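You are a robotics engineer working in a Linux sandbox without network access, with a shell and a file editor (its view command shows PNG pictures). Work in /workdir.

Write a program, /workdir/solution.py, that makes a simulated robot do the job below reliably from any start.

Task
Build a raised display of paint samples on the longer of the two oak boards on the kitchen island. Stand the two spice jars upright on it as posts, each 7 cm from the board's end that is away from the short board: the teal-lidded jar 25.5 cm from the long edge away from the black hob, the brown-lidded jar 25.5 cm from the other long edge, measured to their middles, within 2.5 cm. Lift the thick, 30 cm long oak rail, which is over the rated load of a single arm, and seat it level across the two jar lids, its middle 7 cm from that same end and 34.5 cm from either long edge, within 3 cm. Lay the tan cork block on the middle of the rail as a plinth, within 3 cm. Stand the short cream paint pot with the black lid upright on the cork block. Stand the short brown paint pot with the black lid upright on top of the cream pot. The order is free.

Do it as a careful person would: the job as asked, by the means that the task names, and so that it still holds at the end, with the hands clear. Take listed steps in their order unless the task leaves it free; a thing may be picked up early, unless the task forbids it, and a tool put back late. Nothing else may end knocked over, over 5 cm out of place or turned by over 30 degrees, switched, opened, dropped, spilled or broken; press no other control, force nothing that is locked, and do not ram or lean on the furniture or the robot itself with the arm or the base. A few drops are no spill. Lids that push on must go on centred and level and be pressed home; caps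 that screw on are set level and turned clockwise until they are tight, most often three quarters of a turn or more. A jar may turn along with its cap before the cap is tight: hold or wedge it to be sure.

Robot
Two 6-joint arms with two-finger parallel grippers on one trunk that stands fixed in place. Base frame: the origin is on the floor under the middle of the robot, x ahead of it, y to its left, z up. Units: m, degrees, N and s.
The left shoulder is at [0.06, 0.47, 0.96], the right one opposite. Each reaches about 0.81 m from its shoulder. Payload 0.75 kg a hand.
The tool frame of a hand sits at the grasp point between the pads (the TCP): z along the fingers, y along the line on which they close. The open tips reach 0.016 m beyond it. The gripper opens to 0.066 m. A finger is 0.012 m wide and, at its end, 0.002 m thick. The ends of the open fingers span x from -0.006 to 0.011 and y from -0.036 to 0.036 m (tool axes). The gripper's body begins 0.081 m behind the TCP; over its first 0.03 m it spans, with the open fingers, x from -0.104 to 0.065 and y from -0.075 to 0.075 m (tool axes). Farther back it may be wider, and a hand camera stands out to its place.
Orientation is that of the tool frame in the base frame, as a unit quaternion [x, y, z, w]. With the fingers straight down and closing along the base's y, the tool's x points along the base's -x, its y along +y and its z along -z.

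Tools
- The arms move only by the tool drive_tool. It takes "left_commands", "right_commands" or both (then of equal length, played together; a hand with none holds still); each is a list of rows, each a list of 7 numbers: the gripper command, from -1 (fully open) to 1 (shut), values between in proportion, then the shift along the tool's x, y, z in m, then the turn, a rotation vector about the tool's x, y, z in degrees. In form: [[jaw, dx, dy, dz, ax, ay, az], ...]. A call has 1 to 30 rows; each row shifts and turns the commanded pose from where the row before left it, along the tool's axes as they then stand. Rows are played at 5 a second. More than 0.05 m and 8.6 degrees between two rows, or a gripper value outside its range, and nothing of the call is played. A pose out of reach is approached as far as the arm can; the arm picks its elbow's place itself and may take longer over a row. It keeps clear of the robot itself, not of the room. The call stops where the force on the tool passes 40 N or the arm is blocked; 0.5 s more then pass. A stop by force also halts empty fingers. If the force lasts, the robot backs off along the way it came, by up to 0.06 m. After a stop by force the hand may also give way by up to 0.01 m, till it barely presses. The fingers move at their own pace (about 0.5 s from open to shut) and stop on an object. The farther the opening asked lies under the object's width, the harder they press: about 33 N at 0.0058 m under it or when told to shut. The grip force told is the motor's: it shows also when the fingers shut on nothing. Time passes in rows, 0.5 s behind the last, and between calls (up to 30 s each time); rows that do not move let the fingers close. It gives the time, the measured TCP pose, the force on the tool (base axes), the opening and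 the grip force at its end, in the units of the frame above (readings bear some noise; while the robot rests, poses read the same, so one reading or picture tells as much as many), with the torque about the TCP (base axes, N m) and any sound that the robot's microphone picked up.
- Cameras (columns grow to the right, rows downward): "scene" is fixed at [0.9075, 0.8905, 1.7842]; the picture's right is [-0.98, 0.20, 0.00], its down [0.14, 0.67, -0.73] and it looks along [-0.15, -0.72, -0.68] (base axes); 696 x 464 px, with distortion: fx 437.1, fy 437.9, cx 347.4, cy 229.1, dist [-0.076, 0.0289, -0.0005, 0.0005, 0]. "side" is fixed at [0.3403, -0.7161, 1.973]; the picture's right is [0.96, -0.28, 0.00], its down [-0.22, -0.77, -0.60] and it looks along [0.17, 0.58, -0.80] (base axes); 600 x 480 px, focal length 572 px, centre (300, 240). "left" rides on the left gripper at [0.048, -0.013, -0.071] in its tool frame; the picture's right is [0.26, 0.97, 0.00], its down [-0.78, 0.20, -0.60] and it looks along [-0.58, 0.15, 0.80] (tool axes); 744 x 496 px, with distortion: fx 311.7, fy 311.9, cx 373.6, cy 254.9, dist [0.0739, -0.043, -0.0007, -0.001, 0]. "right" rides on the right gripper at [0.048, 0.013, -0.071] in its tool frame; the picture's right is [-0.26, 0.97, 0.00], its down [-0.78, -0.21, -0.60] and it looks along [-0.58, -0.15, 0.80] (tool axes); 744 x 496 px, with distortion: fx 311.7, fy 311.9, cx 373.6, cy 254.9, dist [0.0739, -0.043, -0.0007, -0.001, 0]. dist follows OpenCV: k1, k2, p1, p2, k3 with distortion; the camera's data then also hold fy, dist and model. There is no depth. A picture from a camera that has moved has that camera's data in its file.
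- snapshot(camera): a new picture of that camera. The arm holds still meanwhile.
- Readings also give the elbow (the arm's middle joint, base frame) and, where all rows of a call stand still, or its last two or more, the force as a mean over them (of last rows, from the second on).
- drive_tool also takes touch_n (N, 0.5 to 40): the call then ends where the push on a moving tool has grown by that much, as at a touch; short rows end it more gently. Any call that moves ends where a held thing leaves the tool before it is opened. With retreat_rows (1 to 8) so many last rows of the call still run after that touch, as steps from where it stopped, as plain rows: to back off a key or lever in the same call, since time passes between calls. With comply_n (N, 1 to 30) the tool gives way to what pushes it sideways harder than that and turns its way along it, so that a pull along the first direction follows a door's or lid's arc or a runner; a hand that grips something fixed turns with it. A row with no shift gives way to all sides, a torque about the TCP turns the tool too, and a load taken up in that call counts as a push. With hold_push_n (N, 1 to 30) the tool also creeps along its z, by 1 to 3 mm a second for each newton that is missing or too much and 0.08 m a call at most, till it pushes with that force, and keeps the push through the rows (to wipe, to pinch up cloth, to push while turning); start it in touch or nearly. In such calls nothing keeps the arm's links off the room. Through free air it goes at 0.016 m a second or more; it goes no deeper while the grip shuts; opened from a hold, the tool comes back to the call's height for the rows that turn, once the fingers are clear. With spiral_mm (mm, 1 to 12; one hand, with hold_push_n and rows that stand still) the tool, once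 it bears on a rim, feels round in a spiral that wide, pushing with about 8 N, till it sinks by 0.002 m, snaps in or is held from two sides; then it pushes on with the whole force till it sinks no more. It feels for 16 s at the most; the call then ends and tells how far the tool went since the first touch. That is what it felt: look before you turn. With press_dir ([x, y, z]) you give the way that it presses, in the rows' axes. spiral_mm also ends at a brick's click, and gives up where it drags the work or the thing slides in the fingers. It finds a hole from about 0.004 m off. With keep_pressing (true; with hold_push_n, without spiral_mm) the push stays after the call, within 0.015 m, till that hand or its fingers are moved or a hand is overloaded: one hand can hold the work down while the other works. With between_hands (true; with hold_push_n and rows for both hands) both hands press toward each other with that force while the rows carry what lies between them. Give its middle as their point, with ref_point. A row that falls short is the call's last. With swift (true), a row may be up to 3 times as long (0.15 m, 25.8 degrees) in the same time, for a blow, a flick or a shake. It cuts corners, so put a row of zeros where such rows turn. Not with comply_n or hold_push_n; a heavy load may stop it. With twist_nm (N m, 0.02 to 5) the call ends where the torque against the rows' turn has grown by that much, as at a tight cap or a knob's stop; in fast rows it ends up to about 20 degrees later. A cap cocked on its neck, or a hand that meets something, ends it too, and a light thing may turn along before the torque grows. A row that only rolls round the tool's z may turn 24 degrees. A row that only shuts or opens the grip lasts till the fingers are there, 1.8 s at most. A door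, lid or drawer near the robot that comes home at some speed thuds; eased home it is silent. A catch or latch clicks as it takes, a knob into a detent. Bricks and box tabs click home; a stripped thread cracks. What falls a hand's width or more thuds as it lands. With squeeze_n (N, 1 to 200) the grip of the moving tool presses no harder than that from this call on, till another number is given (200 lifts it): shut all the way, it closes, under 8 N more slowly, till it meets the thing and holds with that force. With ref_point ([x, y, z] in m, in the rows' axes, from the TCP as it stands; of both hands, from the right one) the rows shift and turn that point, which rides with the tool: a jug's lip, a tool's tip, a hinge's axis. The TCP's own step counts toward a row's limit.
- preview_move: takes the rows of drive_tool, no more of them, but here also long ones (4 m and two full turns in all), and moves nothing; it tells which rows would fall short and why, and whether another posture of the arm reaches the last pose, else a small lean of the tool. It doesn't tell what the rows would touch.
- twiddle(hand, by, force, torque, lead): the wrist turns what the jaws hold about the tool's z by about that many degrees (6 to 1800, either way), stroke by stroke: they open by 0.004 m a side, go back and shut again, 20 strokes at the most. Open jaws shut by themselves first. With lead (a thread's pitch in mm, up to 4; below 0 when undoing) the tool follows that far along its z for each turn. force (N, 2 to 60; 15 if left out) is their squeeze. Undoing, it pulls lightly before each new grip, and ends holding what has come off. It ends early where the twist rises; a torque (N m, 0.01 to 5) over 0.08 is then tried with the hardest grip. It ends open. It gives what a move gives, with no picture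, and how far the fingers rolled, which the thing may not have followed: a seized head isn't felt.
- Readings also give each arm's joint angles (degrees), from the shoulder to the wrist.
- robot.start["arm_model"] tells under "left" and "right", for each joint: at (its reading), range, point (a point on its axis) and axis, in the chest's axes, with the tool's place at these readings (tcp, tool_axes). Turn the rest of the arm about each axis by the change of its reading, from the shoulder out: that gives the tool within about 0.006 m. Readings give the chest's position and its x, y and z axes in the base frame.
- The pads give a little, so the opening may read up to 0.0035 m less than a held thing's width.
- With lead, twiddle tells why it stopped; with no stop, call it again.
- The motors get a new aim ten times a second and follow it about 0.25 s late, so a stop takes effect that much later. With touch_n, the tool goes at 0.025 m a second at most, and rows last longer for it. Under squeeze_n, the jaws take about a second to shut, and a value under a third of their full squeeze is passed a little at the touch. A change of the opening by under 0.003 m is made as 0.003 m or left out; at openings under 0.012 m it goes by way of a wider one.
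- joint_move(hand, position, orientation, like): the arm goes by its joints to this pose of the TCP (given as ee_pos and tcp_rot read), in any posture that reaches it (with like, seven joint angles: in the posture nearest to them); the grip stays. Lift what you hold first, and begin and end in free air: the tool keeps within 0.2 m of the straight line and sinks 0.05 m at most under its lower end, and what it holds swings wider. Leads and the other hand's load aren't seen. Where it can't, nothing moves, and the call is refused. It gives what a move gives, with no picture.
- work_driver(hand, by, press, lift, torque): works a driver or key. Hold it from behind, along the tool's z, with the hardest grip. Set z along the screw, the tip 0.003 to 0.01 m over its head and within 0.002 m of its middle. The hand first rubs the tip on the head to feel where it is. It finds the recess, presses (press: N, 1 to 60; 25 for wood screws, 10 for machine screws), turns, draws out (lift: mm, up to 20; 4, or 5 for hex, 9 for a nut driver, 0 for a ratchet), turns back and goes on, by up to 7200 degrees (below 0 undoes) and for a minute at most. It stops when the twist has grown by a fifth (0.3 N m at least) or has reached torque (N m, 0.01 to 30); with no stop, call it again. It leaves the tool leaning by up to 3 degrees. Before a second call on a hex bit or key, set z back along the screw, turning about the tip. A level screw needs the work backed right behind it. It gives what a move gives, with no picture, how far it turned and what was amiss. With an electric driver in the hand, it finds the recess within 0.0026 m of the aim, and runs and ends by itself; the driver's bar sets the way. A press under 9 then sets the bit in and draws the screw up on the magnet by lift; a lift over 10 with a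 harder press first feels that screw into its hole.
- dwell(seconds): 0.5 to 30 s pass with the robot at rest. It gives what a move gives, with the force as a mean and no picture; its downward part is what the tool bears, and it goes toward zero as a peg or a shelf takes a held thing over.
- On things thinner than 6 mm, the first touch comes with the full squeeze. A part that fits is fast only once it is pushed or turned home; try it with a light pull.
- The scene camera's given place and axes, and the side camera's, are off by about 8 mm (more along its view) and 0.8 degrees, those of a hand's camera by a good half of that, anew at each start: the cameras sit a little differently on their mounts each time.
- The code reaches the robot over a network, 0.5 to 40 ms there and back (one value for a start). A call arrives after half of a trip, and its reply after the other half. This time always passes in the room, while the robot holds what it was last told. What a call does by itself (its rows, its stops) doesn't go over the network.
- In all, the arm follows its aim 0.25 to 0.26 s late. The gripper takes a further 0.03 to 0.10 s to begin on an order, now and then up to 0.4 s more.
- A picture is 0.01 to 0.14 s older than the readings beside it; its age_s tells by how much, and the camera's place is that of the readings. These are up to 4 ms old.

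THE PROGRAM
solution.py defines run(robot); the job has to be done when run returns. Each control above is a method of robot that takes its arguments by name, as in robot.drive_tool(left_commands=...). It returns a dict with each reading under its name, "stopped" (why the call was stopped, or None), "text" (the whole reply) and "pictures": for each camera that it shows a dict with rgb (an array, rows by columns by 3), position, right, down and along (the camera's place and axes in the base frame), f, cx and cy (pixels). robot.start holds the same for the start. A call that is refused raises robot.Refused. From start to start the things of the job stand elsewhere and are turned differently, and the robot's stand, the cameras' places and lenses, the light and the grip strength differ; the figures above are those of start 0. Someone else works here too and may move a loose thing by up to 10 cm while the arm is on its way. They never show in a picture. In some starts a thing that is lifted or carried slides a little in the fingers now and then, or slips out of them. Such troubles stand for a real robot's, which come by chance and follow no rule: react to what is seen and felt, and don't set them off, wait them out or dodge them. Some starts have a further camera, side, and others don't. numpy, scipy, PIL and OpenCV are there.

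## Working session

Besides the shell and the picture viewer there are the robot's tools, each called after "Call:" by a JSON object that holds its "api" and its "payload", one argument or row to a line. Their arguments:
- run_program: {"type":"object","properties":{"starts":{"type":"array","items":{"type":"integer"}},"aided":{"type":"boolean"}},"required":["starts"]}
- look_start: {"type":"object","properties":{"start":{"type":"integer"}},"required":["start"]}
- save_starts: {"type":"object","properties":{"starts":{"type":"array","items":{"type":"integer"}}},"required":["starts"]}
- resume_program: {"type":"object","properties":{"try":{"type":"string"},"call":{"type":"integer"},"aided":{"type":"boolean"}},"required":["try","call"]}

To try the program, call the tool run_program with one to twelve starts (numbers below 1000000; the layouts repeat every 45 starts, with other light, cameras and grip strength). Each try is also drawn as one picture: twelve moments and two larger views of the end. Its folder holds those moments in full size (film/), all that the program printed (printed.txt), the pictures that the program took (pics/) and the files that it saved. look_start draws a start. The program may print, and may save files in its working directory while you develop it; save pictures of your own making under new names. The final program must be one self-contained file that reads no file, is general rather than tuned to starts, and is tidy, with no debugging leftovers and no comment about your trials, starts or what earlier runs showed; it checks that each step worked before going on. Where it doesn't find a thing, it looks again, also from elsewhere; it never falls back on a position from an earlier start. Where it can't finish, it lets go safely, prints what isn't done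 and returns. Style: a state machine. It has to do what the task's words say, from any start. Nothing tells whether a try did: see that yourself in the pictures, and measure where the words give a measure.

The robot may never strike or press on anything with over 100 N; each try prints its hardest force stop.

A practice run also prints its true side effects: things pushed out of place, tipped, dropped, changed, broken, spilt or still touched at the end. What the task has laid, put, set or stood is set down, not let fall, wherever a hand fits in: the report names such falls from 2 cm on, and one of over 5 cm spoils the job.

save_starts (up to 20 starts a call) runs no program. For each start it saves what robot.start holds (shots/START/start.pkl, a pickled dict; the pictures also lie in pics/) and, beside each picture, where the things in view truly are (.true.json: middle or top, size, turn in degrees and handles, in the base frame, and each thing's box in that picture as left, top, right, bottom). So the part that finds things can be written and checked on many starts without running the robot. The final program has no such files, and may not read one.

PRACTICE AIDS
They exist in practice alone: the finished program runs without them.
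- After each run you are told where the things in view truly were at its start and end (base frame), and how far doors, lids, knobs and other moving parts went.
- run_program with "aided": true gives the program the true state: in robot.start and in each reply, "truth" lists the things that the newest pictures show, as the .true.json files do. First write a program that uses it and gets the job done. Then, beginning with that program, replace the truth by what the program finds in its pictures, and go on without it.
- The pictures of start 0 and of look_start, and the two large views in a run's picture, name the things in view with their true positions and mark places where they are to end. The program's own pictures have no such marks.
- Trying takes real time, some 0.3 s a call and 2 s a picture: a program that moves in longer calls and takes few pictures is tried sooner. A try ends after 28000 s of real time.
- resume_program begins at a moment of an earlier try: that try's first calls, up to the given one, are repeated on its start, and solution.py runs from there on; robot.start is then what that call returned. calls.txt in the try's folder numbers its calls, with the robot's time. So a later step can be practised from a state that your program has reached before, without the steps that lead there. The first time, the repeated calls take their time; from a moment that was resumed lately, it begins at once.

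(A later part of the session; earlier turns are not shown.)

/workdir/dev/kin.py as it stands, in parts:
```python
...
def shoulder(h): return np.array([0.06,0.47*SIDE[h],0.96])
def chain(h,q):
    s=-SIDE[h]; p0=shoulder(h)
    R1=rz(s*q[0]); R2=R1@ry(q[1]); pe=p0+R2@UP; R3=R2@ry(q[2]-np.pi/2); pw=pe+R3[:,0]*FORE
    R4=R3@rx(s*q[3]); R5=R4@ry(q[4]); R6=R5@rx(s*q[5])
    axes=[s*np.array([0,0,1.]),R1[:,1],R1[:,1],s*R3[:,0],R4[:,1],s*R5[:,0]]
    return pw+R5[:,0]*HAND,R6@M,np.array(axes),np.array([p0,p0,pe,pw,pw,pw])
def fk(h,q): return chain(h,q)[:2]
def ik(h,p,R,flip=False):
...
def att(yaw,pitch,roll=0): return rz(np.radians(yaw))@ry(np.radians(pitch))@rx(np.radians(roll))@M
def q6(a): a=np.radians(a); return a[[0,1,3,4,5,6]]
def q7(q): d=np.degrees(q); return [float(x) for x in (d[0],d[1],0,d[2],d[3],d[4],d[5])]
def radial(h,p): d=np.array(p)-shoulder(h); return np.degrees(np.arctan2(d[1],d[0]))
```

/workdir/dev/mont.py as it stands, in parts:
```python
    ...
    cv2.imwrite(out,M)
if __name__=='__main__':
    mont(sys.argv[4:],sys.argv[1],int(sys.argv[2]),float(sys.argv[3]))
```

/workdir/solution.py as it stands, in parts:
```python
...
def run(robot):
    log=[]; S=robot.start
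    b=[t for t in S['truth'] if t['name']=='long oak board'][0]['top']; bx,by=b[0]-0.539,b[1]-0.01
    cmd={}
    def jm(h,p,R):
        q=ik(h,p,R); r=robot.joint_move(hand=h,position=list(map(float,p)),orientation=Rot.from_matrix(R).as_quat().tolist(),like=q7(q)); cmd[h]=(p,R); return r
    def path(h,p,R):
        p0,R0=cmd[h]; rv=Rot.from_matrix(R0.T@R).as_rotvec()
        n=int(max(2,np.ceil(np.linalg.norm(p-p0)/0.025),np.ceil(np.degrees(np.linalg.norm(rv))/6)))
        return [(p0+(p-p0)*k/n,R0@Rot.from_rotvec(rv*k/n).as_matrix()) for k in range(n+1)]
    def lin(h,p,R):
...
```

View /workdir/view/a.png

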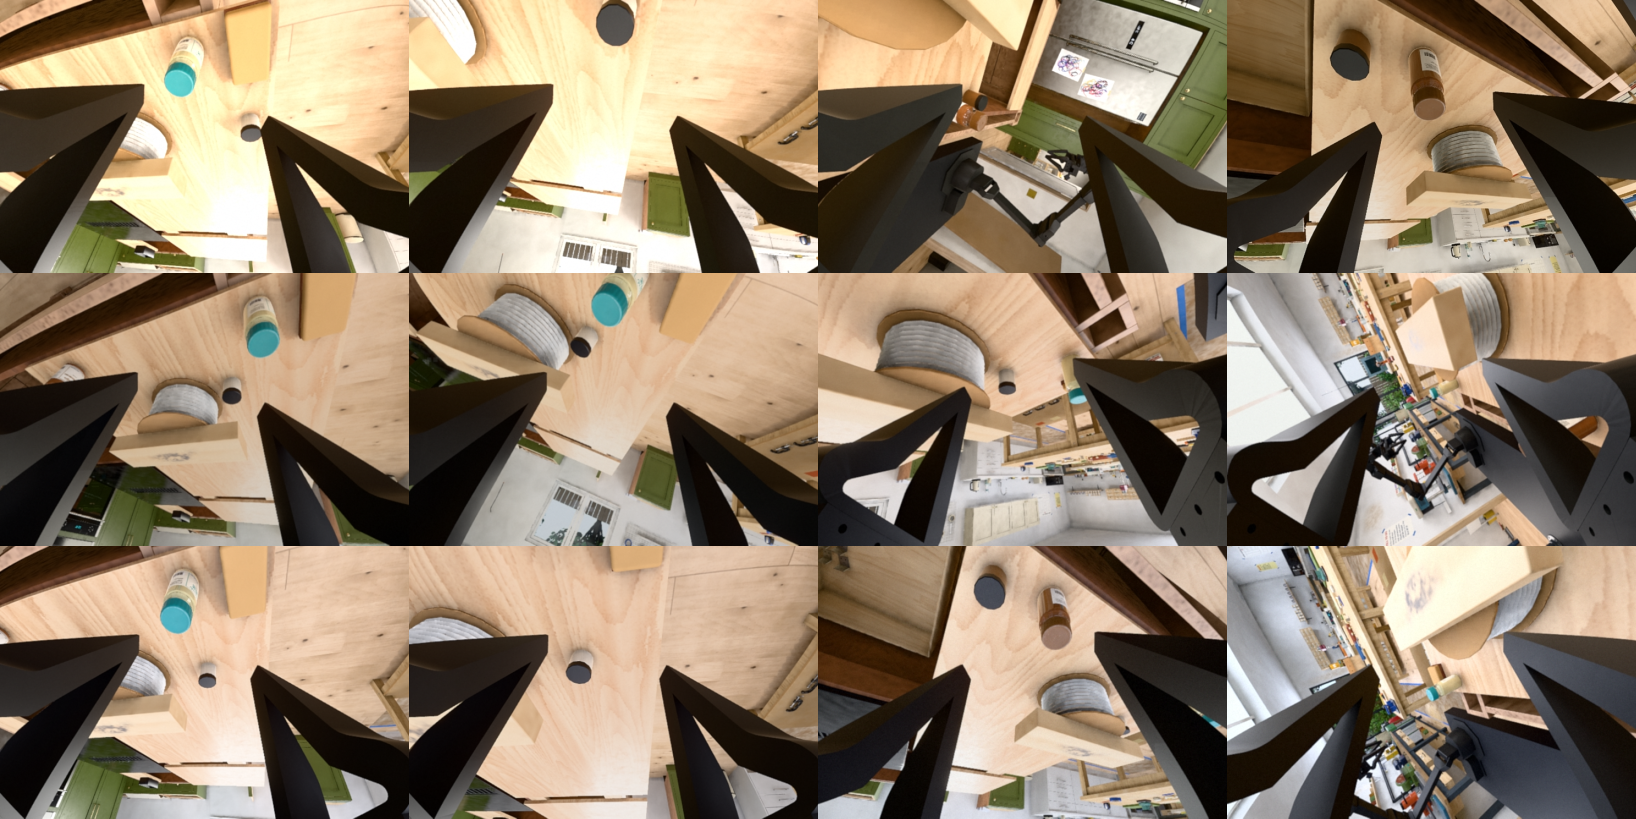

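```bash
cd /workdir; cat > dev/sfm.py <<'E'
import sys,glob,pickle,json,cv2,numpy as np,time
from scipy.spatial.transform import Rotation as Rot
import scipy.sparse as sp
from scipy.sparse.csgraph import connected_components
sys.path.insert(0,'dev')
from kin import *
def load(run):
    L=pickle.load(open(run+'/log.pkl','rb')); fs=sorted(glob.glob(run+'/pics/*.png'))[4:]
    b=[t for t in L['start']['truth'] if t['name']=='long oak board'][0]['top']
    org=np.array([b[0]-0.539,b[1]-0.01,0])
    for l,f in zip(L['log'],fs): l['file']=f; l['org']=org; l['run']=run
    return L
def KD(p): return np.array([[p['f'],0,p['cx']],[0,p.get('fy',p['f']),p['cy']],[0,0,1]]),np.array(p.get('dist',np.zeros(5)),float)
def undist(p,uv):
    K,D=KD(p); return cv2.undistortPointsIter(np.asarray(uv,float).reshape(-1,1,2),K,D,None,None,(3,30,1e-8)).reshape(-1,2)
def camR(p): return Rot.from_matrix(np.array([p['right'],p['down'],p['along']]).T).as_matrix()
if __name__=='__main__':
    runs=sys.argv[1:]; V=[]
    sift=cv2.SIFT_create(1500,contrastThreshold=0.012,enable_precise_upscale=True)
    for run in runs:
        L=load(run)['log']
        for h in ('left','right'):
            ls=[l for l in L if l['cam']==h]; G=[cv2.imread(l['file'])[...,1] for l in ls]
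            m=(np.percentile(np.array(G),85,axis=0)>110).astype(np.uint8); m=cv2.erode(m,np.ones((17,17)))
            yy,xx=np.mgrid[:496,:744]; m[np.hypot(xx-372,yy-248)>370]=0
            for l,g in zip(ls,G):
                k,d=sift.detectAndCompute(g,m); l['uv']=np.array([x.pt for x in k]); l['n']=undist(l['pic'],l['uv']); l['d']=np.sqrt(d/d.sum(1,keepdims=True)).astype(np.float32); V.append(l)
    print([len(l['n']) for l in V][:30])
    off=np.cumsum([0]+[len(l['n']) for l in V]); E=[]
    C=np.array([l['pic']['position']-l['org'] for l in V]); A=np.array([l['pic']['along'] for l in V])
    D=np.linalg.norm(C[:,None]-C[None],axis=2)+0.3*np.linalg.norm(A[:,None]-A[None],axis=2)
    pairs={(min(i,j),max(i,j)) for i in range(len(V)) for j in np.argsort(D[i])[1:45]}
    for i,j in pairs:
        S=V[i]['d']@V[j]['d'].T; a=S.argmax(1); b=S.argmax(0); r=np.arange(len(a)); best=S[r,a].copy(); S[r,a]=0
        g=(b[a]==r)&((1-best)<0.6*(1-S.max(1)))
        if g.sum()<15: continue
        x,y=V[i]['n'][g],V[j]['n'][a[g]]
        Em,inl=cv2.findEssentialMat(x,y,np.eye(3),cv2.USAC_MAGSAC,0.999,1.2/311)
        if Em is None or inl.sum()<15: continue
        inl=inl.ravel()>0; E.append(np.c_[off[i]+r[g][inl],off[j]+a[g][inl]])
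    E=np.vstack(E); n,lab=connected_components(sp.coo_matrix((np.ones(len(E)),(E[:,0],E[:,1])),shape=(off[-1],)*2),directed=False)
    view=np.repeat(np.arange(len(V)),np.diff(off)); N=np.vstack([l['n'] for l in V]); UV=np.vstack([l['uv'] for l in V])
    cnt=np.bincount(lab); keep=cnt[lab]>=3
    for l in V: l.pop('d'); l.pop('n'); l.pop('uv')
    _,pt=np.unique(lab[keep],return_inverse=True)
    pickle.dump(dict(V=V,view=view[keep],pt=pt,n=N[keep],uv=UV[keep]),open('dev/tracks.pkl','wb')); print(len(pairs),keep.sum(),pt.max())
E
time python3 dev/sfm.py runs/005_start{0,1,3,12}
cat > dev/ba.py <<'E'
from sfm import *
np.set_printoptions(precision=3,suppress=True,linewidth=160)
T=pickle.load(open('dev/tracks.pkl','rb')); V,view,pt,N=T['V'],T['view'],T['pt'],T['n']
C0=np.array([l['pic']['position']-l['org'] for l in V]); R0=np.array([camR(l['pic']) for l in V]); C=C0.copy(); R=R0.copy()
nv,npt=len(V),pt.max()+1
O=np.array([0.1,0,1.25])
def skew(v): 
    S=np.zeros(v.shape[:-1]+(3,3)); S[...,0,1]=-v[...,2];S[...,0,2]=v[...,1];S[...,1,2]=-v[...,0]; return S-np.swapaxes(S,-1,-2)
B=np.c_[N,np.ones(len(N))]; B/=np.linalg.norm(B,axis=1,keepdims=True)
def init():
    d=np.einsum('nij,nj->ni',R[view],B); best=np.full(npt,1e9); X=np.zeros((npt,3))
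    for rep in range(3):
      first=np.zeros(npt,int); perm=np.random.permutation(len(pt)); first[pt[perm]]=perm
      for dep in np.geomspace(0.08,8,40):
        Y=C[view[first]]+d[first]*dep; e=Y[pt]-C[view]; e/=np.linalg.norm(e,axis=1,keepdims=True)
        c=np.bincount(pt,np.minimum(np.linalg.norm(e-d,axis=1),0.1)); g=c<best; best[g]=c[g]; X[g]=Y[g]
    return X
for stage,(sig,its) in enumerate([(0.04,6),(0.015,6),(0.005,8),(0.002,12)]):
    if stage<3: X=init()
    for it in range(its):
        e=X[pt]-C[view]; dist=np.linalg.norm(e,axis=1); u=e/dist[:,None]; d=np.einsum('nij,nj->ni',R[view],B)
        r=u-d; rn=np.linalg.norm(r,axis=1); w=1/(1+(rn/sig)**2)**2/sig**2
        Jp=(np.eye(3)-u[:,:,None]*u[:,None])/dist[:,None,None]; Jc=np.concatenate([-Jp,skew(d)],2)
        Hpp=np.zeros((npt,3,3)); np.add.at(Hpp,pt,w[:,None,None]*Jp.transpose(0,2,1)@Jp); gp=np.zeros((npt,3)); np.add.at(gp,pt,w[:,None]*np.einsum('nij,ni->nj',Jp,r))
        Hpp+=np.eye(3)*(25/np.sum((X-O)**2,1))[:,None,None]
        Hcc=np.zeros((nv,6,6)); np.add.at(Hcc,view,w[:,None,None]*Jc.transpose(0,2,1)@Jc); gc=np.zeros((nv,6)); np.add.at(gc,view,w[:,None]*np.einsum('nij,ni->nj',Jc,r))
        pw=np.array([1/0.01**2]*3+[1/0.08**2]*3); Hcc+=np.diag(pw); gc+=pw*np.c_[C-C0,Rot.from_matrix(R@R0.transpose(0,2,1)).as_rotvec()]
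        W=w[:,None,None]*Jc.transpose(0,2,1)@Jp
        ii=(view[:,None,None]*6+np.arange(6)[:,None]+np.zeros((1,1,3),int)).ravel(); jj=(pt[:,None,None]*3+np.arange(3)+np.zeros((1,6,1),int)).ravel()
        Ws=sp.csr_matrix((W.ravel(),(ii,jj)),shape=(nv*6,npt*3)); Hi=sp.bsr_matrix((np.linalg.inv(Hpp),np.arange(npt),np.arange(npt+1))).tocsr()
        S=sp.block_diag(list(Hcc)).toarray()-(Ws@Hi@Ws.T).toarray()
        dc=-np.linalg.solve(S,gc.ravel()-Ws@(Hi@gp.ravel())); dp=-Hi@(gp.ravel()+Ws.T@dc); dc=dc.reshape(-1,6)
        C+=dc[:,:3]; R=Rot.from_rotvec(dc[:,3:]).as_matrix()@R; X+=dp.reshape(-1,3)
    print(sig,np.median(rn)*311,(rn<0.004).mean(),np.abs(dc).max())
good=rn<0.004
print('inliers per view',np.percentile(np.bincount(view[good],minlength=nv),[0,5,50,100]),'near',np.percentile(np.bincount(view[good&(dist<0.6)],minlength=nv),[0,5,25,50,100]))
pickle.dump(dict(C=C,R=R,X=X,good=good,cov=np.sqrt(np.diag(np.linalg.inv(S))).reshape(-1,6),near=np.bincount(view[good&(dist<0.6)],minlength=nv)),open('dev/ba.pkl','wb'))
E
time python3 dev/ba.py
```

```text
[1131, 1150, 1190, 1174, 1026, 1138, 1118, 1079, 1098, 794, 1172, 1164, 1060, 1175, 1289, 1167, 1253, 1223, 1178, 1242, 1141, 1255, 1235, 1210, 1239, 1228, 1265, 1083, 1137, 1145]
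6006 123027 13723
0.04 1.0611768353361715 0.5539271867151113 0.002005152719562206
0.015 0.4638554439980985 0.7510140050558007 0.0006339021618637989
0.005 0.3679327874758266 0.7647264421631024 0.0006789797742210729
0.002 0.31162955265012565 0.7493558324595414 0.00046627232856142947
inliers per view [ 94.   224.75 439.   668.  ] near [  1.    19.25  77.75 160.   414.  ]
real	2m10.031s
user	3m59.512s
sys	0m2.639s

real	0m34.621s
user	0m33.892s
sys	0m0.700s
```

```bash
cd /workdir; cat > dev/gauge.py <<'E'
from sfm import *
from scipy.optimize import least_squares
np.set_printoptions(precision=4,suppress=True,linewidth=160)
T=pickle.load(open('dev/tracks.pkl','rb')); V=T['V']; Bd=pickle.load(open('dev/ba.pkl','rb')); C,R,X=Bd['C'],Bd['R'],Bd['X']
def proj(l,c,r,P):
    K,D=KD(l['pic']); q=(np.atleast_2d(P)-c)@r
    return cv2.projectPoints(q,np.zeros(3),np.zeros(3),K,D)[0].reshape(-1,2),q[:,2]
tg={'teal':np.array([.045,.21,.998]),'bpot':np.array([.065,-.3,.947])}
for run in sorted({l['run'] for l in V}):
    L=load(run); tg[run]=np.array([t for t in L['start']['truth'] if t['name'].startswith('cream')][0]['centre'])-L['log'][0]['org']+[0,0,.019]
rays={k:[] for k in tg}
for i,l in enumerate(V):
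    if Bd['near'][i]<60: continue
    im=cv2.imread(l['file']).astype(float)
    for k in ('teal','bpot',l['run']):
        uv,z=proj(l,C[i],R[i],tg[k]); uv=uv[0]
        if z[0]<0.05 or z[0]>0.35 or not(0<uv[0]<744 and 0<uv[1]<496): continue
        m=(im[...,1]>im[...,2]+12)&(im[...,0]>im[...,2]+8) if k=='teal' else (im[...,2]<105)&(im[...,2]<im[...,0]+14)
        n,lab,st,cen=cv2.connectedComponentsWithStats(m.astype(np.uint8)); a=np.pi*(0.021*311/z[0])**2
        for j in range(1,n):
            if 0.7*a<st[j,4]<1.7*a and np.linalg.norm(cen[j]-uv)<45 and st[j,1]>2 and st[j,0]>2 and st[j,4]>0.7*st[j,2]*st[j,3]:
                d=R[i]@np.r_[undist(l['pic'],cen[j])[0],1]; rays[k].append((C[i],d/np.linalg.norm(d)))
P={}
for k,rs in rays.items():
    if len(rs)<4: continue
    c=np.array([r[0] for r in rs]); d=np.array([r[1] for r in rs])
    s=least_squares(lambda x:np.cross(x-c,d).ravel(),tg[k],loss='cauchy',f_scale=0.0005); P[k]=s.x; print(k,len(rs),s.x,tg[k],np.median(abs(s.fun)))
cnt=np.bincount(T['pt'][Bd['good']],minlength=len(X))
Q=X[(cnt>=6)&(X[:,0]>0.02)&(X[:,0]<0.6)&(abs(X[:,1])<0.33)&(abs(X[:,2]-0.904)<0.04)]
ctr=np.array([.1,0,.95])
def tf(x,Y): return ctr+(1+x[6])*Rot.from_rotvec(x[3:6]).apply(Y-ctr)+x[:3]
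def res(x): return np.r_[np.concatenate([(tf(x,P[k])-tg[k])[:2] for k in P]),(tf(x,Q)[:,2]-0.904)]
s=least_squares(res,np.zeros(7),loss='cauchy',f_scale=0.001); x=s.x; print(x,s.fun[:12],np.median(abs(s.fun)),len(Q)); print({k:tf(x,P[k])[2].round(4) for k in P})
C=tf(x,C); R=Rot.from_rotvec(x[3:6]).as_matrix()@R
for l,c,r,n,cv in zip(V,C,R,Bd['near'],Bd['cov']): l['C']=c+l['org']; l['R']=r; l['near']=n
pickle.dump(V,open('dev/true_views.pkl','wb')); np.save('dev/X.npy',tf(x,X))
np.set_printoptions(precision=1)
for l in V[:27]:
    h=l['cam']; p=np.array(l['read'][h+'_ee_pos']); Rt=Rot.from_quat(l['read'][h+'_tcp_rot']).as_matrix()
    dR=l['R']@camR(l['pic']).T; pt=l['C']+dR@(p-l['pic']['position'])
    print(l['near'],(pt-p)*1000,np.degrees(Rt.T@Rot.from_matrix(dR).as_rotvec()),np.degrees(q6(l['read'][h+'_joint angles'])).round())
E
python3 dev/gauge.py
```

```text
teal 36 [0.0427 0.2124 1.0002] [0.045 0.21  0.998] 0.00026979893993100794
bpot 22 [ 0.0575 -0.2997  0.9477] [ 0.065 -0.3    0.947] 0.00017670324283888296
runs/005_start0 7 [0.1132 0.1561 0.9508] [0.116 0.154 0.947] 0.00028621605153385243
runs/005_start12 5 [0.2334 0.2023 0.9505] [0.236 0.201 0.947] 6.448312943033857e-05
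runs/005_start3 6 [0.1749 0.1384 0.9512] [0.179 0.137 0.947] 0.00012734828585850289
[ 0.0047 -0.0013 -0.0005 -0.0087 -0.0102  0.0085 -0.0061] [ 0.0005 -0.0002  0.0001  0.0005  0.0005 -0.     -0.0004 -0.0001 -0.001  -0.0001  0.0392  0.0392] 0.0002800736157330119 1299
{'teal': np.float64(0.997), 'bpot': np.float64(0.9494), 'runs/005_start0': np.float64(0.9491), 'runs/005_start12': np.float64(0.9496), 'runs/005_start3': np.float64(0.9503)}
312 [-0.8 -4.1 -6.7] [ 0.4 -1.3  0.5] [ 30. -12.  89.  -0.  90.   0.]
323 [-1.8 -4.2 -7. ] [ 0.5 -1.4  0.5] [41. 22. 39. -0. 99.  0.]
275 [-1.1 -4.5 -6.9] [ 0.5 -1.4  0.5] [44. -5. 76. -0. 94.  0.]
264 [-1.8 -4.5 -5.7] [ 0.6 -1.3  0.5] [46. 18. 58. -0. 77.  0.]
277 [-3.2 -2.8 -8.4] [ 0.4 -1.4  0.5] [ 29.  10.  69.   0. 107.   0.]
148 [-0.1 -3.7 -5.8] [ 0.4 -1.2  0.7] [14.  7. 76. -0. 72.  0.]
154 [-1.1 -4.8 -4.8] [ 0.6 -1.4  0.4] [46. 24. 48. -0. 72.  1.]
194 [-0.7 -4.3 -6.4] [ 0.5 -1.4  0.5] [24. 24. 42.  0. 87.  0.]
224 [-1.4 -3.4 -7.8] [ 0.3 -1.4  0.5] [21. 14. 64.  0. 99.  0.]
63 [-1.2 -4.3 -5.4] [ 0.6 -1.3  0.4] [37. 31. 41.  0. 74.  0.]
174 [-1.4 -3.2 -7.7] [ 0.4 -1.4  0.5] [ 17.  30.  29.   0. 104.   0.]
298 [-3.1 -3.2 -8.1] [ 0.6 -1.4  0.5] [ 53.  14.  52.   0. 107.   0.]
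292 [-1.  -4.  -6.9] [ 0.4 -1.3  0.6] [26. -3. 92. -0. 83.  0.]
257 [-0.2 -1.4 -7.2] [-0.8 -0.1  0.5] [ 17.  29.  48.   1.  86. -82.]
359 [-2.2 -1.3 -9. ] [-0.5 -1.   0.5] [ 42.   6.  64.   0. 114. -46.]
185 [ 1.3 -3.8 -5.9] [-0.7  0.   0.6] [ 26.  -8.  83.  14.  80. -94.]
220 [ 1.2 -3.5 -5.8] [-0.6 -0.7  0.7] [ 23. -17. 105.  10.  70. -61.]
167 [-0.3 -7.2 -5.3] [1.7 0.  0.5] [51. -5. 85. -3. 80. 86.]
212 [ 3.2 -2.8 -5. ] [-0.7  0.5  0.6] [  21.  -12.   97.    9.   67. -118.]
238 [-2.1 -2.  -7.8] [-0.8 -0.8  0.5] [ 50.  17.  54.   2. 104. -59.]
314 [-1.6 -3.5 -7.1] [ 0.5 -1.4  0.5] [42. 19. 46. -6. 98.  0.]
108 [ 4.1 -4.8 -3.4] [0.3 0.9 0.6] [   6.  -16.  113.   69.   57. -170.]
106 [ 1.7 -5.3 -4.1] [-0.1  0.9  0.6] [  10.   24.   56.   48.   70. -155.]
89 [ 3.2 -5.2 -1.4] [-0.1  0.8  0.5] [  35.    9.   86.   58.   37. -160.]
60 [ 0.8 -5.2 -3. ] [-0.6  0.6  0.6] [  26.   33.   43.   40.   58. -129.]
78 [ 2.2 -5.3 -2.1] [-0.3  0.7  0.6] [  25.   22.   66.   50.   49. -144.]
54 [ 3.3 -4.8  1. ] [-0.5  0.6  0.3] [  43.    9.   88.   38.   20. -139.]
```

```bash
cd /workdir; cat > dev/fitarm.py <<'E'
from sfm import *
from scipy.optimize import least_squares
np.set_printoptions(precision=2,suppress=True,linewidth=200)
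V=pickle.load(open('dev/true_views.pkl','rb'))
def torques(h,q):
    p,R,ax,pts=chain(h,q); g=np.array([0,0,-9.81])
    ms=[(0.8,pts[1]+0.7*(pts[2]-pts[1]),2),(0.74,pts[2]+0.6*(pts[3]-pts[2]),3),(0.75,p-R[:,2]*0.11-R[:,0]*0.01,6)]
    t=np.zeros(6)
    for m,c,n in ms: t[:n]+=np.einsum('ij,ij->i',ax,np.cross(c-pts,m*g))[:n]
    return t
def model(x,l):
    h=l['cam']; q=q6(l['read'][h+'_joint angles']); p0,R0=fk(h,q); t=l['t']
    dq=np.radians(x[:6]+x[12:18]*t+x[18:24]*np.tanh(t/0.02))
    p1,R1=fk(h,q+dq); _,_,ax,pts=chain(h,q)
    p1=p1+x[30]/1000*(pts[2]-pts[1])/.306+x[31]/1000*(pts[3]-pts[2])/.3
    Rb=Rot.from_rotvec(np.radians(x[27:30])).as_matrix(); p1=shoulder(h)+Rb@(p1-shoulder(h))+x[24:27]/1000; R1=Rb@R1
    dR=R1@Rot.from_rotvec(np.radians(x[9:12])).as_matrix()@R0.T
    return p1+R1@(R0.T@(l['pic']['position']-p0)+x[6:9]/1000),dR@camR(l['pic'])
if __name__=='__main__':
  for name,sig in (('offs',[3]*6+[5]*3+[.6]*3+[1e-3]*20),('offs+compl',[3]*6+[5]*3+[.6]*3+[1]*6+[1e-3]*14),('+backlash',[3]*6+[5]*3+[.6]*3+[1]*6+[.5]*6+[1e-3]*8),('+base,links',[3]*6+[5]*3+[.6]*3+[1]*6+[.5]*6+[3]*3+[.5]*3+[2]*2)):
    print(name); sig=np.array(sig)
    for run in sorted({l['run'] for l in V}):
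        for h in ('left','right'):
            ls=[l for l in V if l['run']==run and l['cam']==h and l['near']>50]
            for l in ls: l['t']=torques(h,q6(l['read'][h+'_joint angles']))
            def res(x):
                o=[]
                for l in ls:
                    c,r=model(x,l); o.append(np.r_[(c-l['C'])*1000/0.5,np.degrees(Rot.from_matrix(r@l['R'].T).as_rotvec())/0.07])
                return np.r_[np.concatenate(o),x/sig]
            s=least_squares(res,np.zeros(len(sig)),loss='soft_l1'); r=s.fun[:6*len(ls)].reshape(-1,6)
            print(run[-2:],h[0],len(ls),'%.2f mm %.3f deg'%(np.sqrt((r[:,:3]**2).mean())*.5,np.sqrt((r[:,3:]**2).mean())*.07),*( [s.x[:6],s.x[6:12],s.x[13:18]] if name=='offs+compl' else [s.x[13:18],s.x[19:24]] if name=='+backlash' else [s.x[24:]] if name[1]=='b' else []))
E
python3 dev/fitarm.py
```

```text
offs
t0 l 27 1.26 mm 0.072 deg
t0 r 21 1.09 mm 0.098 deg
t1 l 27 1.00 mm 0.082 deg
t1 r 21 1.12 mm 0.095 deg
12 l 26 2.05 mm 0.141 deg
12 r 21 1.29 mm 0.038 deg
t3 l 25 1.11 mm 0.168 deg
t3 r 21 1.17 mm 0.117 deg
offs+compl
t0 l 27 1.11 mm 0.081 deg [ 0.35 -0.74  1.87  0.   -1.42 -0.16] [ 2.17 -1.09  8.38  0.36 -0.11  0.03] [ 0.01 -0.32  0.43  0.5   0.92]
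t0 r 21 0.97 mm 0.084 deg [ 0.9   1.56  1.3  -3.05  0.96 -0.56] [-1.65 -5.19  2.2   0.1  -0.04  0.  ] [-0.07 -0.59  0.21  0.28 -0.07]
t1 l 27 0.82 mm 0.084 deg [-1.12  0.9  -0.69  2.4   1.3   0.58] [-4.41  1.09  2.92 -0.27 -0.22 -0.1 ] [-0.05 -0.04 -0.28  0.42 -2.57]
t1 r 21 0.94 mm 0.106 deg [-0.73  1.2  -0.37  1.17  1.09  0.43] [-0.22 -2.33 -0.19 -0.33  0.24  0.07] [-0.07 -0.04  0.87 -0.22 -0.4 ]
12 l 26 1.84 mm 0.145 deg [ 1.04 -1.13  3.01 -1.54 -2.81  1.66] [ 0.62  2.73  0.36 -0.02  0.09  0.15] [ 0.04 -0.58  0.41  0.61  3.96]
12 r 21 1.08 mm 0.061 deg [ 1.05  1.66 -1.45 -3.18  0.9  -4.79] [-5.24 -3.42  6.7   0.6  -0.39 -0.07] [-0.06  0.13  0.04 -0.5  -0.71]
t3 l 25 1.06 mm 0.160 deg [-1.34  0.19  0.66  3.68 -0.37 -2.49] [ 0.95  2.59  8.18 -0.02 -0.28 -0.04] [-0.02 -0.19  0.41  0.87 -2.67]
t3 r 21 1.09 mm 0.110 deg [ 0.89  0.71  0.67 -2.01 -0.77 -3.04] [ -3.26   1.4  -11.15  -0.25   0.11  -0.11] [-0.06 -0.22  0.81  0.75 -2.57]
+backlash
t0 l 27 1.11 mm 0.081 deg [ 0.01 -0.32  0.4   0.49  0.36] [-0.02  0.04  0.    0.01  0.05]
t0 r 21 0.99 mm 0.056 deg [-0.06 -0.44 -0.23  0.36  0.02] [ 0.04  0.02  0.01 -0.46 -0.  ]
t1 l 27 0.82 mm 0.082 deg [-0.05 -0.05 -0.51  0.41 -0.73] [ 0.02 -0.02  0.09  0.03 -0.12]
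t1 r 21 0.93 mm 0.104 deg [-0.07 -0.03  0.39 -0.18 -0.01] [ 0.03 -0.01  0.06 -0.07 -0.09]
12 l 26 1.83 mm 0.142 deg [ 0.04 -0.54  0.86  0.58  2.43] [-0.03  0.06 -0.16  0.01  0.08]
12 r 21 1.08 mm 0.059 deg [-0.06  0.18 -0.   -0.47 -0.02] [ 0.04 -0.04 -0.   -0.12 -0.07]
t3 l 25 1.05 mm 0.148 deg [-0.02 -0.19  0.92  0.72  0.59] [ 0.01  0.02 -0.04  0.32 -0.36]
t3 r 21 1.08 mm 0.103 deg [-0.06 -0.23  1.2   0.89  0.13] [ 0.02  0.02  0.   -0.02 -0.25]
+base,links
t0 l 27 0.25 mm 0.039 deg [-3.29 -1.01  0.44  0.08  0.33 -0.03 -1.56 -2.21]
t0 r 21 0.40 mm 0.034 deg [ 5.57  4.67 -1.09 -0.15  0.22  0.01 -1.66 -0.88]
t1 l 27 0.21 mm 0.040 deg [ 6.76 -0.95  0.43 -0.22 -0.33  0.02 -1.62 -2.07]
t1 r 21 0.22 mm 0.044 deg [ 8.74 -0.36  0.39  0.07 -0.22 -0.01 -1.96 -1.52]
12 l 26 0.22 mm 0.036 deg [-6.79 -5.31  0.89  0.15  0.31  0.01 -2.11 -2.07]
12 r 21 0.22 mm 0.032 deg [ 7.33  4.97  0.17 -0.16  0.16  0.03 -2.03 -1.79]
t3 l 25 0.69 mm 0.120 deg [ 5.53 -1.19  1.6  -0.31 -0.15  0.03 -3.93 -2.97]
t3 r 21 0.70 mm 0.099 deg [ 2.87  5.69 -1.32  0.01  0.33  0.02 -2.81 -1.94]
```

```bash
cd /workdir
cat > dev/fric.py <<'E'
from fitarm import *
for run in sorted({l['run'] for l in V})[:3]:
  for h in ('left','right'):
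    ls=[l for l in V if l['run']==run and l['cam']==h]
    qc=np.array([ik(h,*l['cmd']) for l in ls]); qr=np.array([q6(l['read'][h+'_joint angles']) for l in ls]); t=np.array([torques(h,q) for q in qr])
    sg=[]
    for a,b in zip(ls,ls[1:]):
        (p0,R0),(p1,R1)=a['cmd'],b['cmd']; rv=Rot.from_matrix(R0.T@R1).as_rotvec(); qq=ik(h,p0+(p1-p0)*.8,R0@Rot.from_rotvec(rv*.8).as_matrix())
        sg.append(np.degrees(ik(h,p1,R1)-qq) if qq is not None else np.zeros(6))
    sg=np.array(sg); e=np.degrees(qr-qc)[1:]; o=''
    for j in range(6):
        g=abs(sg[:,j])>0.7; A=np.c_[t[1:,j],-np.sign(sg[:,j])][g]; x=np.linalg.lstsq(A,e[g,j],rcond=None)[0]; o+=' | g%.2f f%.2f r%.2f'%(*x,np.std(A@x-e[g,j]))
    print(run[-2:],h[0],o)
    d=np.array([fk(h,q)[0]-l['read'][h+'_ee_pos'] for q,l in zip(qr,ls)])*1000
print(t.std(0),t.mean(0),d.mean(0),d.std(0))
for l in V[:2]+V[27:29]+V[54:55]:
    h=l['cam']; p=np.array(l['read'][h+'_ee_pos']); Rt=Rot.from_quat(l['read'][h+'_tcp_rot']).as_matrix(); print(Rt.T@(l['pic']['position']-p)*1000,l['pic']['f'],l['pic']['cx'],l['pic']['dist'])
np.set_printoptions(precision=5)
for h in ('left','right'):
    ls=[l for l in V if l['cam']==h]; Rs=[fk(h,q6(l['read'][h+'_joint angles'])) for l in ls]
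    a=np.array([R.T@(l['pic']['position']-p) for (p,R),l in zip(Rs,ls)]); print(a.mean(0),a.std(0)); r=Rot.from_matrix([R.T@camR(l['pic']) for (p,R),l in zip(Rs,ls)]); print(r.mean().as_matrix().T, np.degrees((r*r.mean().inv()).as_rotvec().std(0)))
E
python3 dev/fric.py; python3 - <<'E'
import pickle,os
for i in (0,1,2,45,1000):
    s=pickle.load(open(f'/workdir/shots/{i}/start.pkl','rb'))
    print([(c,p['f'],p['cx'],p['cy'],list(p.get('dist',[]))[:1]) for c,p in s['pictures'].items()])
E
```

```text
t0 l  | g0.00 f0.27 r0.18 | g0.20 f1.06 r0.45 | g0.10 f0.53 r0.84 | g0.86 f0.24 r0.24 | g0.73 f0.34 r0.47 | g-1.97 f0.38 r0.28
t0 r  | g0.00 f0.17 r0.19 | g0.20 f1.17 r0.38 | g0.13 f0.73 r0.50 | g0.03 f0.29 r0.39 | g0.16 f0.35 r0.32 | g8.07 f0.31 r0.36
t1 l  | g0.00 f0.24 r0.15 | g0.21 f1.08 r0.48 | g0.07 f0.69 r0.67 | g1.89 f0.21 r0.25 | g0.55 f0.31 r0.38 | g-8.63 f0.28 r0.21
t1 r  | g0.00 f0.23 r0.12 | g0.20 f1.06 r0.34 | g0.11 f0.70 r0.31 | g0.03 f0.30 r0.29 | g0.27 f0.33 r0.25 | g9.46 f0.32 r0.25
12 l  | g0.00 f0.28 r0.13 | g0.22 f1.02 r0.40 | g0.01 f0.49 r0.55 | g1.83 f0.32 r0.32 | g1.27 f0.40 r0.30 | g-10.87 f0.34 r0.25
12 r  | g0.00 f0.25 r0.13 | g0.20 f1.18 r0.39 | g0.11 f0.81 r0.41 | g-0.34 f0.24 r0.35 | g0.47 f0.42 r0.29 | g8.36 f0.30 r0.31
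[0.   1.39 0.2  0.19 0.13 0.03] [ 0.    5.77  3.76 -0.09  0.29 -0.02] [-0.05 -0.13  0.1 ] [0.17 0.21 0.3 ]
[ 47.9  -12.09 -69.89] 311.7 373.6 [ 0.07 -0.04 -0.   -0.    0.  ]
[ 47.94 -12.09 -70.21] 311.7 373.6 [ 0.07 -0.04 -0.   -0.    0.  ]
[ 47.32  13.47 -70.75] 311.7 373.6 [ 0.07 -0.04 -0.   -0.    0.  ]
[ 47.96  13.13 -70.72] 311.7 373.6 [ 0.07 -0.04 -0.   -0.    0.  ]
[ 47.89 -12.11 -70.12] 311.7 373.6 [ 0.07 -0.04 -0.   -0.    0.  ]
[ 0.04841 -0.01277 -0.07022] [0.0006  0.00072 0.00046]
[[ 0.25663  0.96651  0.00027]
 [-0.77511  0.20597 -0.59731]
 [-0.57736  0.15308  0.80201]] [0.06526 0.08007 0.08256]
[ 0.04857  0.01301 -0.07046] [0.00103 0.0004  0.00065]
[[-0.25692  0.96643 -0.00004]
 [-0.77521 -0.20611 -0.59713]
 [-0.5771  -0.15339  0.80214]] [0.0615  0.0702  0.09079]
[('scene', 437.1, 347.4, 229.1, [np.float64(-0.076)]), ('right', 311.7, 373.6, 254.9, [np.float64(0.0739)]), ('left', 311.7, 373.6, 254.9, [np.float64(0.0739)]), ('side', 571.6, 300.0, 240.0, [])]
[('scene', 451.4, 347.4, 229.1, [np.float64(-0.076)]), ('right', 311.7, 373.6, 254.9, [np.float64(0.0739)]), ('left', 311.7, 373.6, 254.9, [np.float64(0.0739)]), ('side', 551.9, 300.0, 240.0, [])]
[('scene', 417.1, 347.4, 229.1, [np.float64(-0.076)]), ('right', 311.7, 373.6, 254.9, [np.float64(0.0739)]), ('left', 311.7, 373.6, 254.9, [np.float64(0.0739)]), ('side', 498.0, 300.0, 240.0, [])]
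[('scene', 438.9, 347.4, 229.1, [np.float64(-0.076)]), ('right', 311.7, 373.6, 254.9, [np.float64(0.0739)]), ('left', 311.7, 373.6, 254.9, [np.float64(0.0739)]), ('side', 659.4, 300.0, 240.0, [])]
[('scene', 321.1, 347.4, 229.1, [np.float64(-0.076)]), ('right', 311.7, 373.6, 254.9, [np.float64(0.0739)]), ('left', 311.7, 373.6, 254.9, [np.float64(0.0739)]), ('side', 659.4, 300.0, 240.0, [])]
```

```bash
cd /workdir; cat dev/kin.py > solution.py; cat >> solution.py <<'E'
import pickle
def run(robot):
    h='left'; log=[]
    p=np.array([0.42,0.3,1.14]); R=att(radial(h,p),60); q=ik(h,p,R)
    r=robot.joint_move(hand=h,position=list(map(float,p)),orientation=Rot.from_matrix(R).as_quat().tolist(),like=q7(q))
    def go(qs):
        nonlocal q
        P=[fk(h,x) for x in [q]+qs]
        rows=[[-1,*map(float,a[1].T@(c[0]-a[0])),*map(float,np.degrees(Rot.from_matrix(a[1].T@c[1]).as_rotvec()))] for a,c in zip(P,P[1:])]
        r=robot.drive_tool(left_commands=rows); q=qs[-1]
        log.append((q.copy(),{k:v for k,v in r.items() if k.startswith('left') or k=='t'}))
    for j,st in ((0,0.15),(1,0.35),(2,0.3),(4,0.2)):
        for s in (1,-1,1):
            for k in range(10):
                go([q+np.radians(st*s)*np.eye(6)[j]])
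        for k in range(3): go([q]*5)
    pickle.dump(log,open('log.pkl','wb'))
E
```

```text
(no output)
```

Call:
{"api": "run_program", "payload": {
  "starts": [0],
  "aided": true
}}

```text
start 0: the program ran to its end; ended at 109 s after 133 calls; force stops 0; side effects: none; picture: runs/006_start0/film.png
truly, at the start (base frame, m): spice jar middle [0.39, 0.25, 0.954], turned -180.0 degrees; long oak board top [0.884, 0.05, 0.904], turned -180.0 degrees; spice jar middle [0.39, -0.17, 0.954], turned -180.0 degrees; oak plinth rail middle [0.57, 0.04, 1.034], turned -90.0 degrees; cork sanding block middle [0.4, 0.34, 0.918], turned -180.0 degrees; cream touch-up paint pot middle [0.461, 0.194, 0.928], turned -26.0 degrees; brown touch-up paint pot middle [0.41, -0.26, 0.928], turned -180.0 degrees; lid middle [0.39, 0.25, 0.998], turned 180.0 degrees; lid middle [0.39, -0.17, 0.998], turned 180.0 degrees; white cable drum middle [0.57, 0.04, 0.959], turned 180.0 degrees
truly, at the end (base frame, m): spice jar middle [0.39, 0.25, 0.954], turned -180.0 degrees; long oak board top [0.884, 0.05, 0.904], turned -180.0 degrees; spice jar middle [0.39, -0.17, 0.954], turned -180.0 degrees; oak plinth rail middle [0.57, 0.04, 1.034], turned -90.0 degrees; cork sanding block middle [0.4, 0.34, 0.918], turned -180.0 degrees; cream touch-up paint pot middle [0.461, 0.194, 0.928], turned -26.0 degrees; brown touch-up paint pot middle [0.41, -0.26, 0.928], turned -180.0 degrees; lid middle [0.39, 0.25, 0.998], turned 180.0 degrees; white cable drum middle [0.57, 0.04, 0.959], turned 180.0 degrees; lid middle [0.39, -0.17, 0.998], turned 180.0 degrees
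```

```bash
cd /workdir; python3 -c "import matplotlib; print(matplotlib.__version__)"; python3 - <<'E'
import sys,pickle,glob; sys.path.insert(0,'dev')
from kin import *
np.set_printoptions(precision=2,suppress=True,linewidth=250)
L=pickle.load(open(sorted(glob.glob('runs/*'))[-1]+'/log.pkl','rb'))
qc=np.degrees([l[0] for l in L]); qr=np.degrees([q6(l[1]['left_joint angles']) for l in L])
for k,j in enumerate((0,1,2,4)):
    s=slice(33*k,33*k+33); print(j); print(' '.join('%.1f'%x for x in qc[s,j]-qc[33*k,j])); print(' '.join('%.1f'%x for x in qr[s,j]-qc[33*k,j])); print(' '.join('%.0f'%l[1]['left_wrist_force'][2] for l in L[s])); print('others range',np.ptp(qr[s],axis=0))
E
```

```text
0
0.0 0.2 0.3 0.5 0.6 0.8 0.9 1.1 1.2 1.4 1.2 1.1 0.9 0.8 0.6 0.5 0.3 0.2 0.0 -0.1 0.0 0.2 0.3 0.5 0.6 0.8 0.9 1.1 1.2 1.4 1.4 1.4 1.4
-0.0 -0.0 -0.0 0.2 0.3 0.3 0.8 0.9 0.9 1.1 1.2 1.0 0.9 0.8 0.6 0.4 0.4 0.2 -0.0 -0.1 -0.1 -0.1 -0.0 -0.0 0.1 0.4 0.5 0.8 0.8 1.1 1.1 1.1 1.1
7 8 8 9 -0 -2 -2 -3 4 2 5 9 -1 -0 -2 -0 7 5 1 -8 -1 5 -3 -6 -6 -4 -1 7 4 4 3 3 3
others range [1.3 0.4 0.6 0.5 0.4 0.8]
1
0.0 0.3 0.7 1.1 1.4 1.8 2.1 2.5 2.8 3.2 2.8 2.5 2.1 1.8 1.4 1.1 0.7 0.3 0.0 -0.3 0.0 0.3 0.7 1.1 1.4 1.8 2.1 2.5 2.8 3.2 3.2 3.2 3.2
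0.8 0.8 0.8 0.8 1.4 1.8 2.3 2.7 2.8 3.1 3.1 3.1 3.1 3.1 3.1 2.6 2.2 2.2 2.0 1.6 1.6 1.5 1.5 1.5 1.5 2.0 2.4 2.4 2.9 3.3 3.3 3.4 3.4
-4 1 0 4 -4 -5 -1 1 4 3 -1 -3 5 -2 -2 -2 3 -7 -7 -2 -9 -4 4 7 1 -5 -6 5 1 -0 -0 -1 -0
others range [0.4 2.6 0.2 0.5 0.5 0.1]
2
0.0 0.3 0.6 0.9 1.2 1.5 1.8 2.1 2.4 2.7 2.4 2.1 1.8 1.5 1.2 0.9 0.6 0.3 0.0 -0.3 0.0 0.3 0.6 0.9 1.2 1.5 1.8 2.1 2.4 2.7 2.7 2.7 2.7
0.4 0.6 0.7 1.3 1.3 1.3 1.7 2.0 2.2 2.6 2.6 2.6 2.6 2.4 2.0 1.9 1.3 1.1 0.8 0.7 0.7 0.7 1.0 1.1 1.6 1.7 1.8 2.4 2.8 3.1 3.1 3.2 3.2
8 -4 7 8 1 7 7 5 6 7 -3 -0 -7 -3 -9 -3 -10 -3 -9 -5 -2 4 7 6 6 6 3 7 5 7 6 6 5
others range [0.3 0.2 2.8 0.4 0.4 0.2]
4
0.0 0.2 0.4 0.6 0.8 1.0 1.2 1.4 1.6 1.8 1.6 1.4 1.2 1.0 0.8 0.6 0.4 0.2 0.0 -0.2 0.0 0.2 0.4 0.6 0.8 1.0 1.2 1.4 1.6 1.8 1.8 1.8 1.8
-0.2 -0.2 -0.2 0.6 0.7 0.7 0.8 0.8 1.7 1.7 1.7 1.7 1.7 1.1 1.1 1.1 0.9 0.5 0.4 0.4 0.4 0.4 0.3 0.3 0.4 0.8 1.1 1.2 1.2 1.9 2.0 2.0 2.0
-4 -1 2 -6 -1 2 -0 -1 -8 -2 -3 -2 -2 5 -0 -7 -3 1 -3 -8 -3 -1 4 -2 -0 -3 2 1 5 -5 -3 -2 -2
others range [0.3 0.1 0.2 0.5 2.2 0.4]Traceback (most recent call last):
  File "<string>", line 1, in <module>
    import matplotlib; print(matplotlib.__version__)
    ^^^^^^^^^^^^^^^^^
ModuleNotFoundError: No module named 'matplotlib'
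```

```bash
cd /workdir; python3 - <<'E'
import sys,pickle,glob; sys.path.insert(0,'dev')
from kin import *
np.set_printoptions(precision=2,suppress=True,linewidth=250)
L=pickle.load(open(sorted(glob.glob('runs/*'))[-1]+'/log.pkl','rb'))
for qc,r in L[0:14]+L[99:116]:
    q=q6(r['left_joint angles']); p,R,ax,pts=chain('left',q); J=np.c_[np.cross(ax,p-pts),ax]
    print(r['t'],np.degrees(q-qc).round(1),((r['left_ee_pos']-fk('left',qc)[0])*1000).round(1),(J@np.r_[r['left_wrist_force'],r['left_wrist_torque']]).round(1))
E
```

```text
2.5 [-0.   1.6 -0.  -0.   0.3  0.2] [  3.7  -1.5 -11.6] [-0.6 -0.3 -4.4 -0.2 -2.8  0.1]
3.2 [-0.2  1.6 -0.   0.1  0.2 -0.1] [  4.3  -1.2 -11.4] [ 0.3 -0.4 -4.5  0.1 -2.7  0. ]
4.0 [-0.3  1.6  0.1  0.1  0.2 -0.2] [  4.7  -0.3 -11.4] [ 0.  -0.6 -4.4 -0.  -2.6  0. ]
4.7 [-0.3  1.6  0.3  0.1 -0.  -0.2] [  4.6  -0.3 -12.4] [-0.2 -0.5 -5.2 -0.1 -3.2 -0. ]
5.4 [-0.3  1.6  0.3  0.3  0.1 -0.4] [  4.4  -0.3 -12.4] [-0.1  1.  -1.2 -0.1 -1.6  0. ]
6.2 [-0.5  1.6  0.3  0.3  0.2 -0.4] [  4.3   0.8 -12.6] [-0.2  1.6 -0.3 -0.1 -1.2  0. ]
6.9 [-0.1  1.5  0.3  0.2  0.2 -0.1] [  3.4  -1.  -12.5] [-1.   1.3 -0.4 -0.4 -1.1 -0. ]
7.6 [-0.2  1.5  0.3  0.1  0.3  0.1] [  3.5  -0.6 -12.4] [-0.3  1.6  0.5 -0.1 -0.6 -0. ]
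8.4 [-0.3  1.5  0.3  0.1  0.2 -0.1] [  3.8   0.1 -12.3] [-0.1  0.2 -2.5 -0.1 -1.6 -0. ]
9.1 [-0.3  1.5  0.3  0.1  0.2 -0.1] [  3.5  -0.3 -12.2] [-0.3  0.6 -1.6 -0.1 -1.2  0. ]
9.8 [-0.   1.5  0.3  0.1  0.1 -0.1] [  3.2  -1.6 -12. ] [ 0.5 -0.1 -3.1  0.2 -1.9 -0. ]
10.6 [-0.1  1.5  0.4  0.2 -0.  -0.3] [  3.   -1.9 -12.7] [ 0.4 -0.9 -5.1  0.1 -2.9 -0. ]
11.3 [-0.   1.5  0.5  0.3 -0.  -0.3] [  2.8  -1.7 -12.8] [ 0.5  1.1 -1.2  0.2 -1.6 -0.1]
12.0 [ 0.   1.4  0.5  0.2 -0.  -0.3] [  2.3  -2.6 -12.8] [ 0.4  1.  -1.1  0.2 -1.5 -0. ]
82.8 [-0.1  0.5  0.5 -0.1 -0.2 -0.3] [ 0.7  0.4 -6.4] [-0.3  0.6  2.2 -0.1  1.   0. ]
83.5 [-0.1  0.5  0.5 -0.1 -0.4 -0.3] [ 1.1 -0.1 -6.1] [-0.  -0.1  0.7  0.   0.3 -0. ]
84.2 [-0.1  0.5  0.5 -0.1 -0.6 -0.3] [ 1.6 -0.3 -5.9] [-0.4 -0.8 -1.6 -0.2 -0.9 -0. ]
85.0 [ 0.   0.5  0.5 -0.1 -0.  -0.3] [-0.2  0.8 -6.6] [-0.1  1.1  3.5 -0.   1.7  0. ]
85.7 [-0.1  0.5  0.5 -0.1 -0.1 -0.3] [ 0.4  0.5 -6.2] [-0.1 -0.   1.2 -0.1  0.9  0. ]
86.5 [-0.1  0.5  0.5 -0.1 -0.3 -0.3] [ 0.9  0.2 -6. ] [-0.1 -0.6 -0.9 -0.  -0.3  0. ]
87.2 [-0.1  0.5  0.5  0.1 -0.4 -0.3] [ 1.  -0.6 -6. ] [-0.3 -0.4 -0.  -0.  -0.1  0.1]
87.9 [-0.1  0.5  0.5 -0.  -0.6 -0.3] [ 1.5 -0.5 -5.8] [-0.4 -0.1  0.3 -0.1 -0.   0. ]
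88.6 [-0.1  0.5  0.5 -0.   0.1 -0.3] [-0.2  0.3 -6.7] [0.1 1.5 4.6 0.  2.3 0. ]
89.4 [-0.1  0.5  0.5 -0.  -0.1 -0.3] [ 0.3  0.  -6.4] [-0.5  0.4  1.6 -0.2  0.9 -0. ]
90.1 [ 0.   0.5  0.5 -0.   0.1 -0.3] [-0.2  0.2 -6.6] [-0.6  0.4  1.6 -0.2  0.9  0. ]
90.8 [-0.1  0.6  0.4  0.2  0.3 -0.3] [-0.7  0.4 -6.8] [0.3 0.4 1.9 0.1 1.4 0. ]
91.6 [-0.1  0.6  0.4  0.2  0.5 -0.3] [-1.2  0.7 -7. ] [ 0.4  0.5  2.   0.1  1.3 -0. ]
92.3 [-0.2  0.6  0.4  0.3  0.1 -0.4] [ 0.   0.9 -6.6] [ 0.2 -0.9 -2.1  0.1 -0.7  0. ]
93.0 [-0.3  0.6  0.4  0.3  0.3 -0.5] [-0.3  1.6 -6.9] [-0.2 -0.   0.7 -0.1  0.7 -0. ]
93.8 [-0.3  0.6  0.4  0.3  0.5 -0.5] [-0.8  1.8 -7.1] [ 0.1  1.2  4.3 -0.   2.3  0. ]
94.5 [-0.2  0.6  0.4 -0.1  0.5 -0.4] [-0.5  2.  -6.7] [-0.1  0.6  2.8  0.   2.  -0. ]
```

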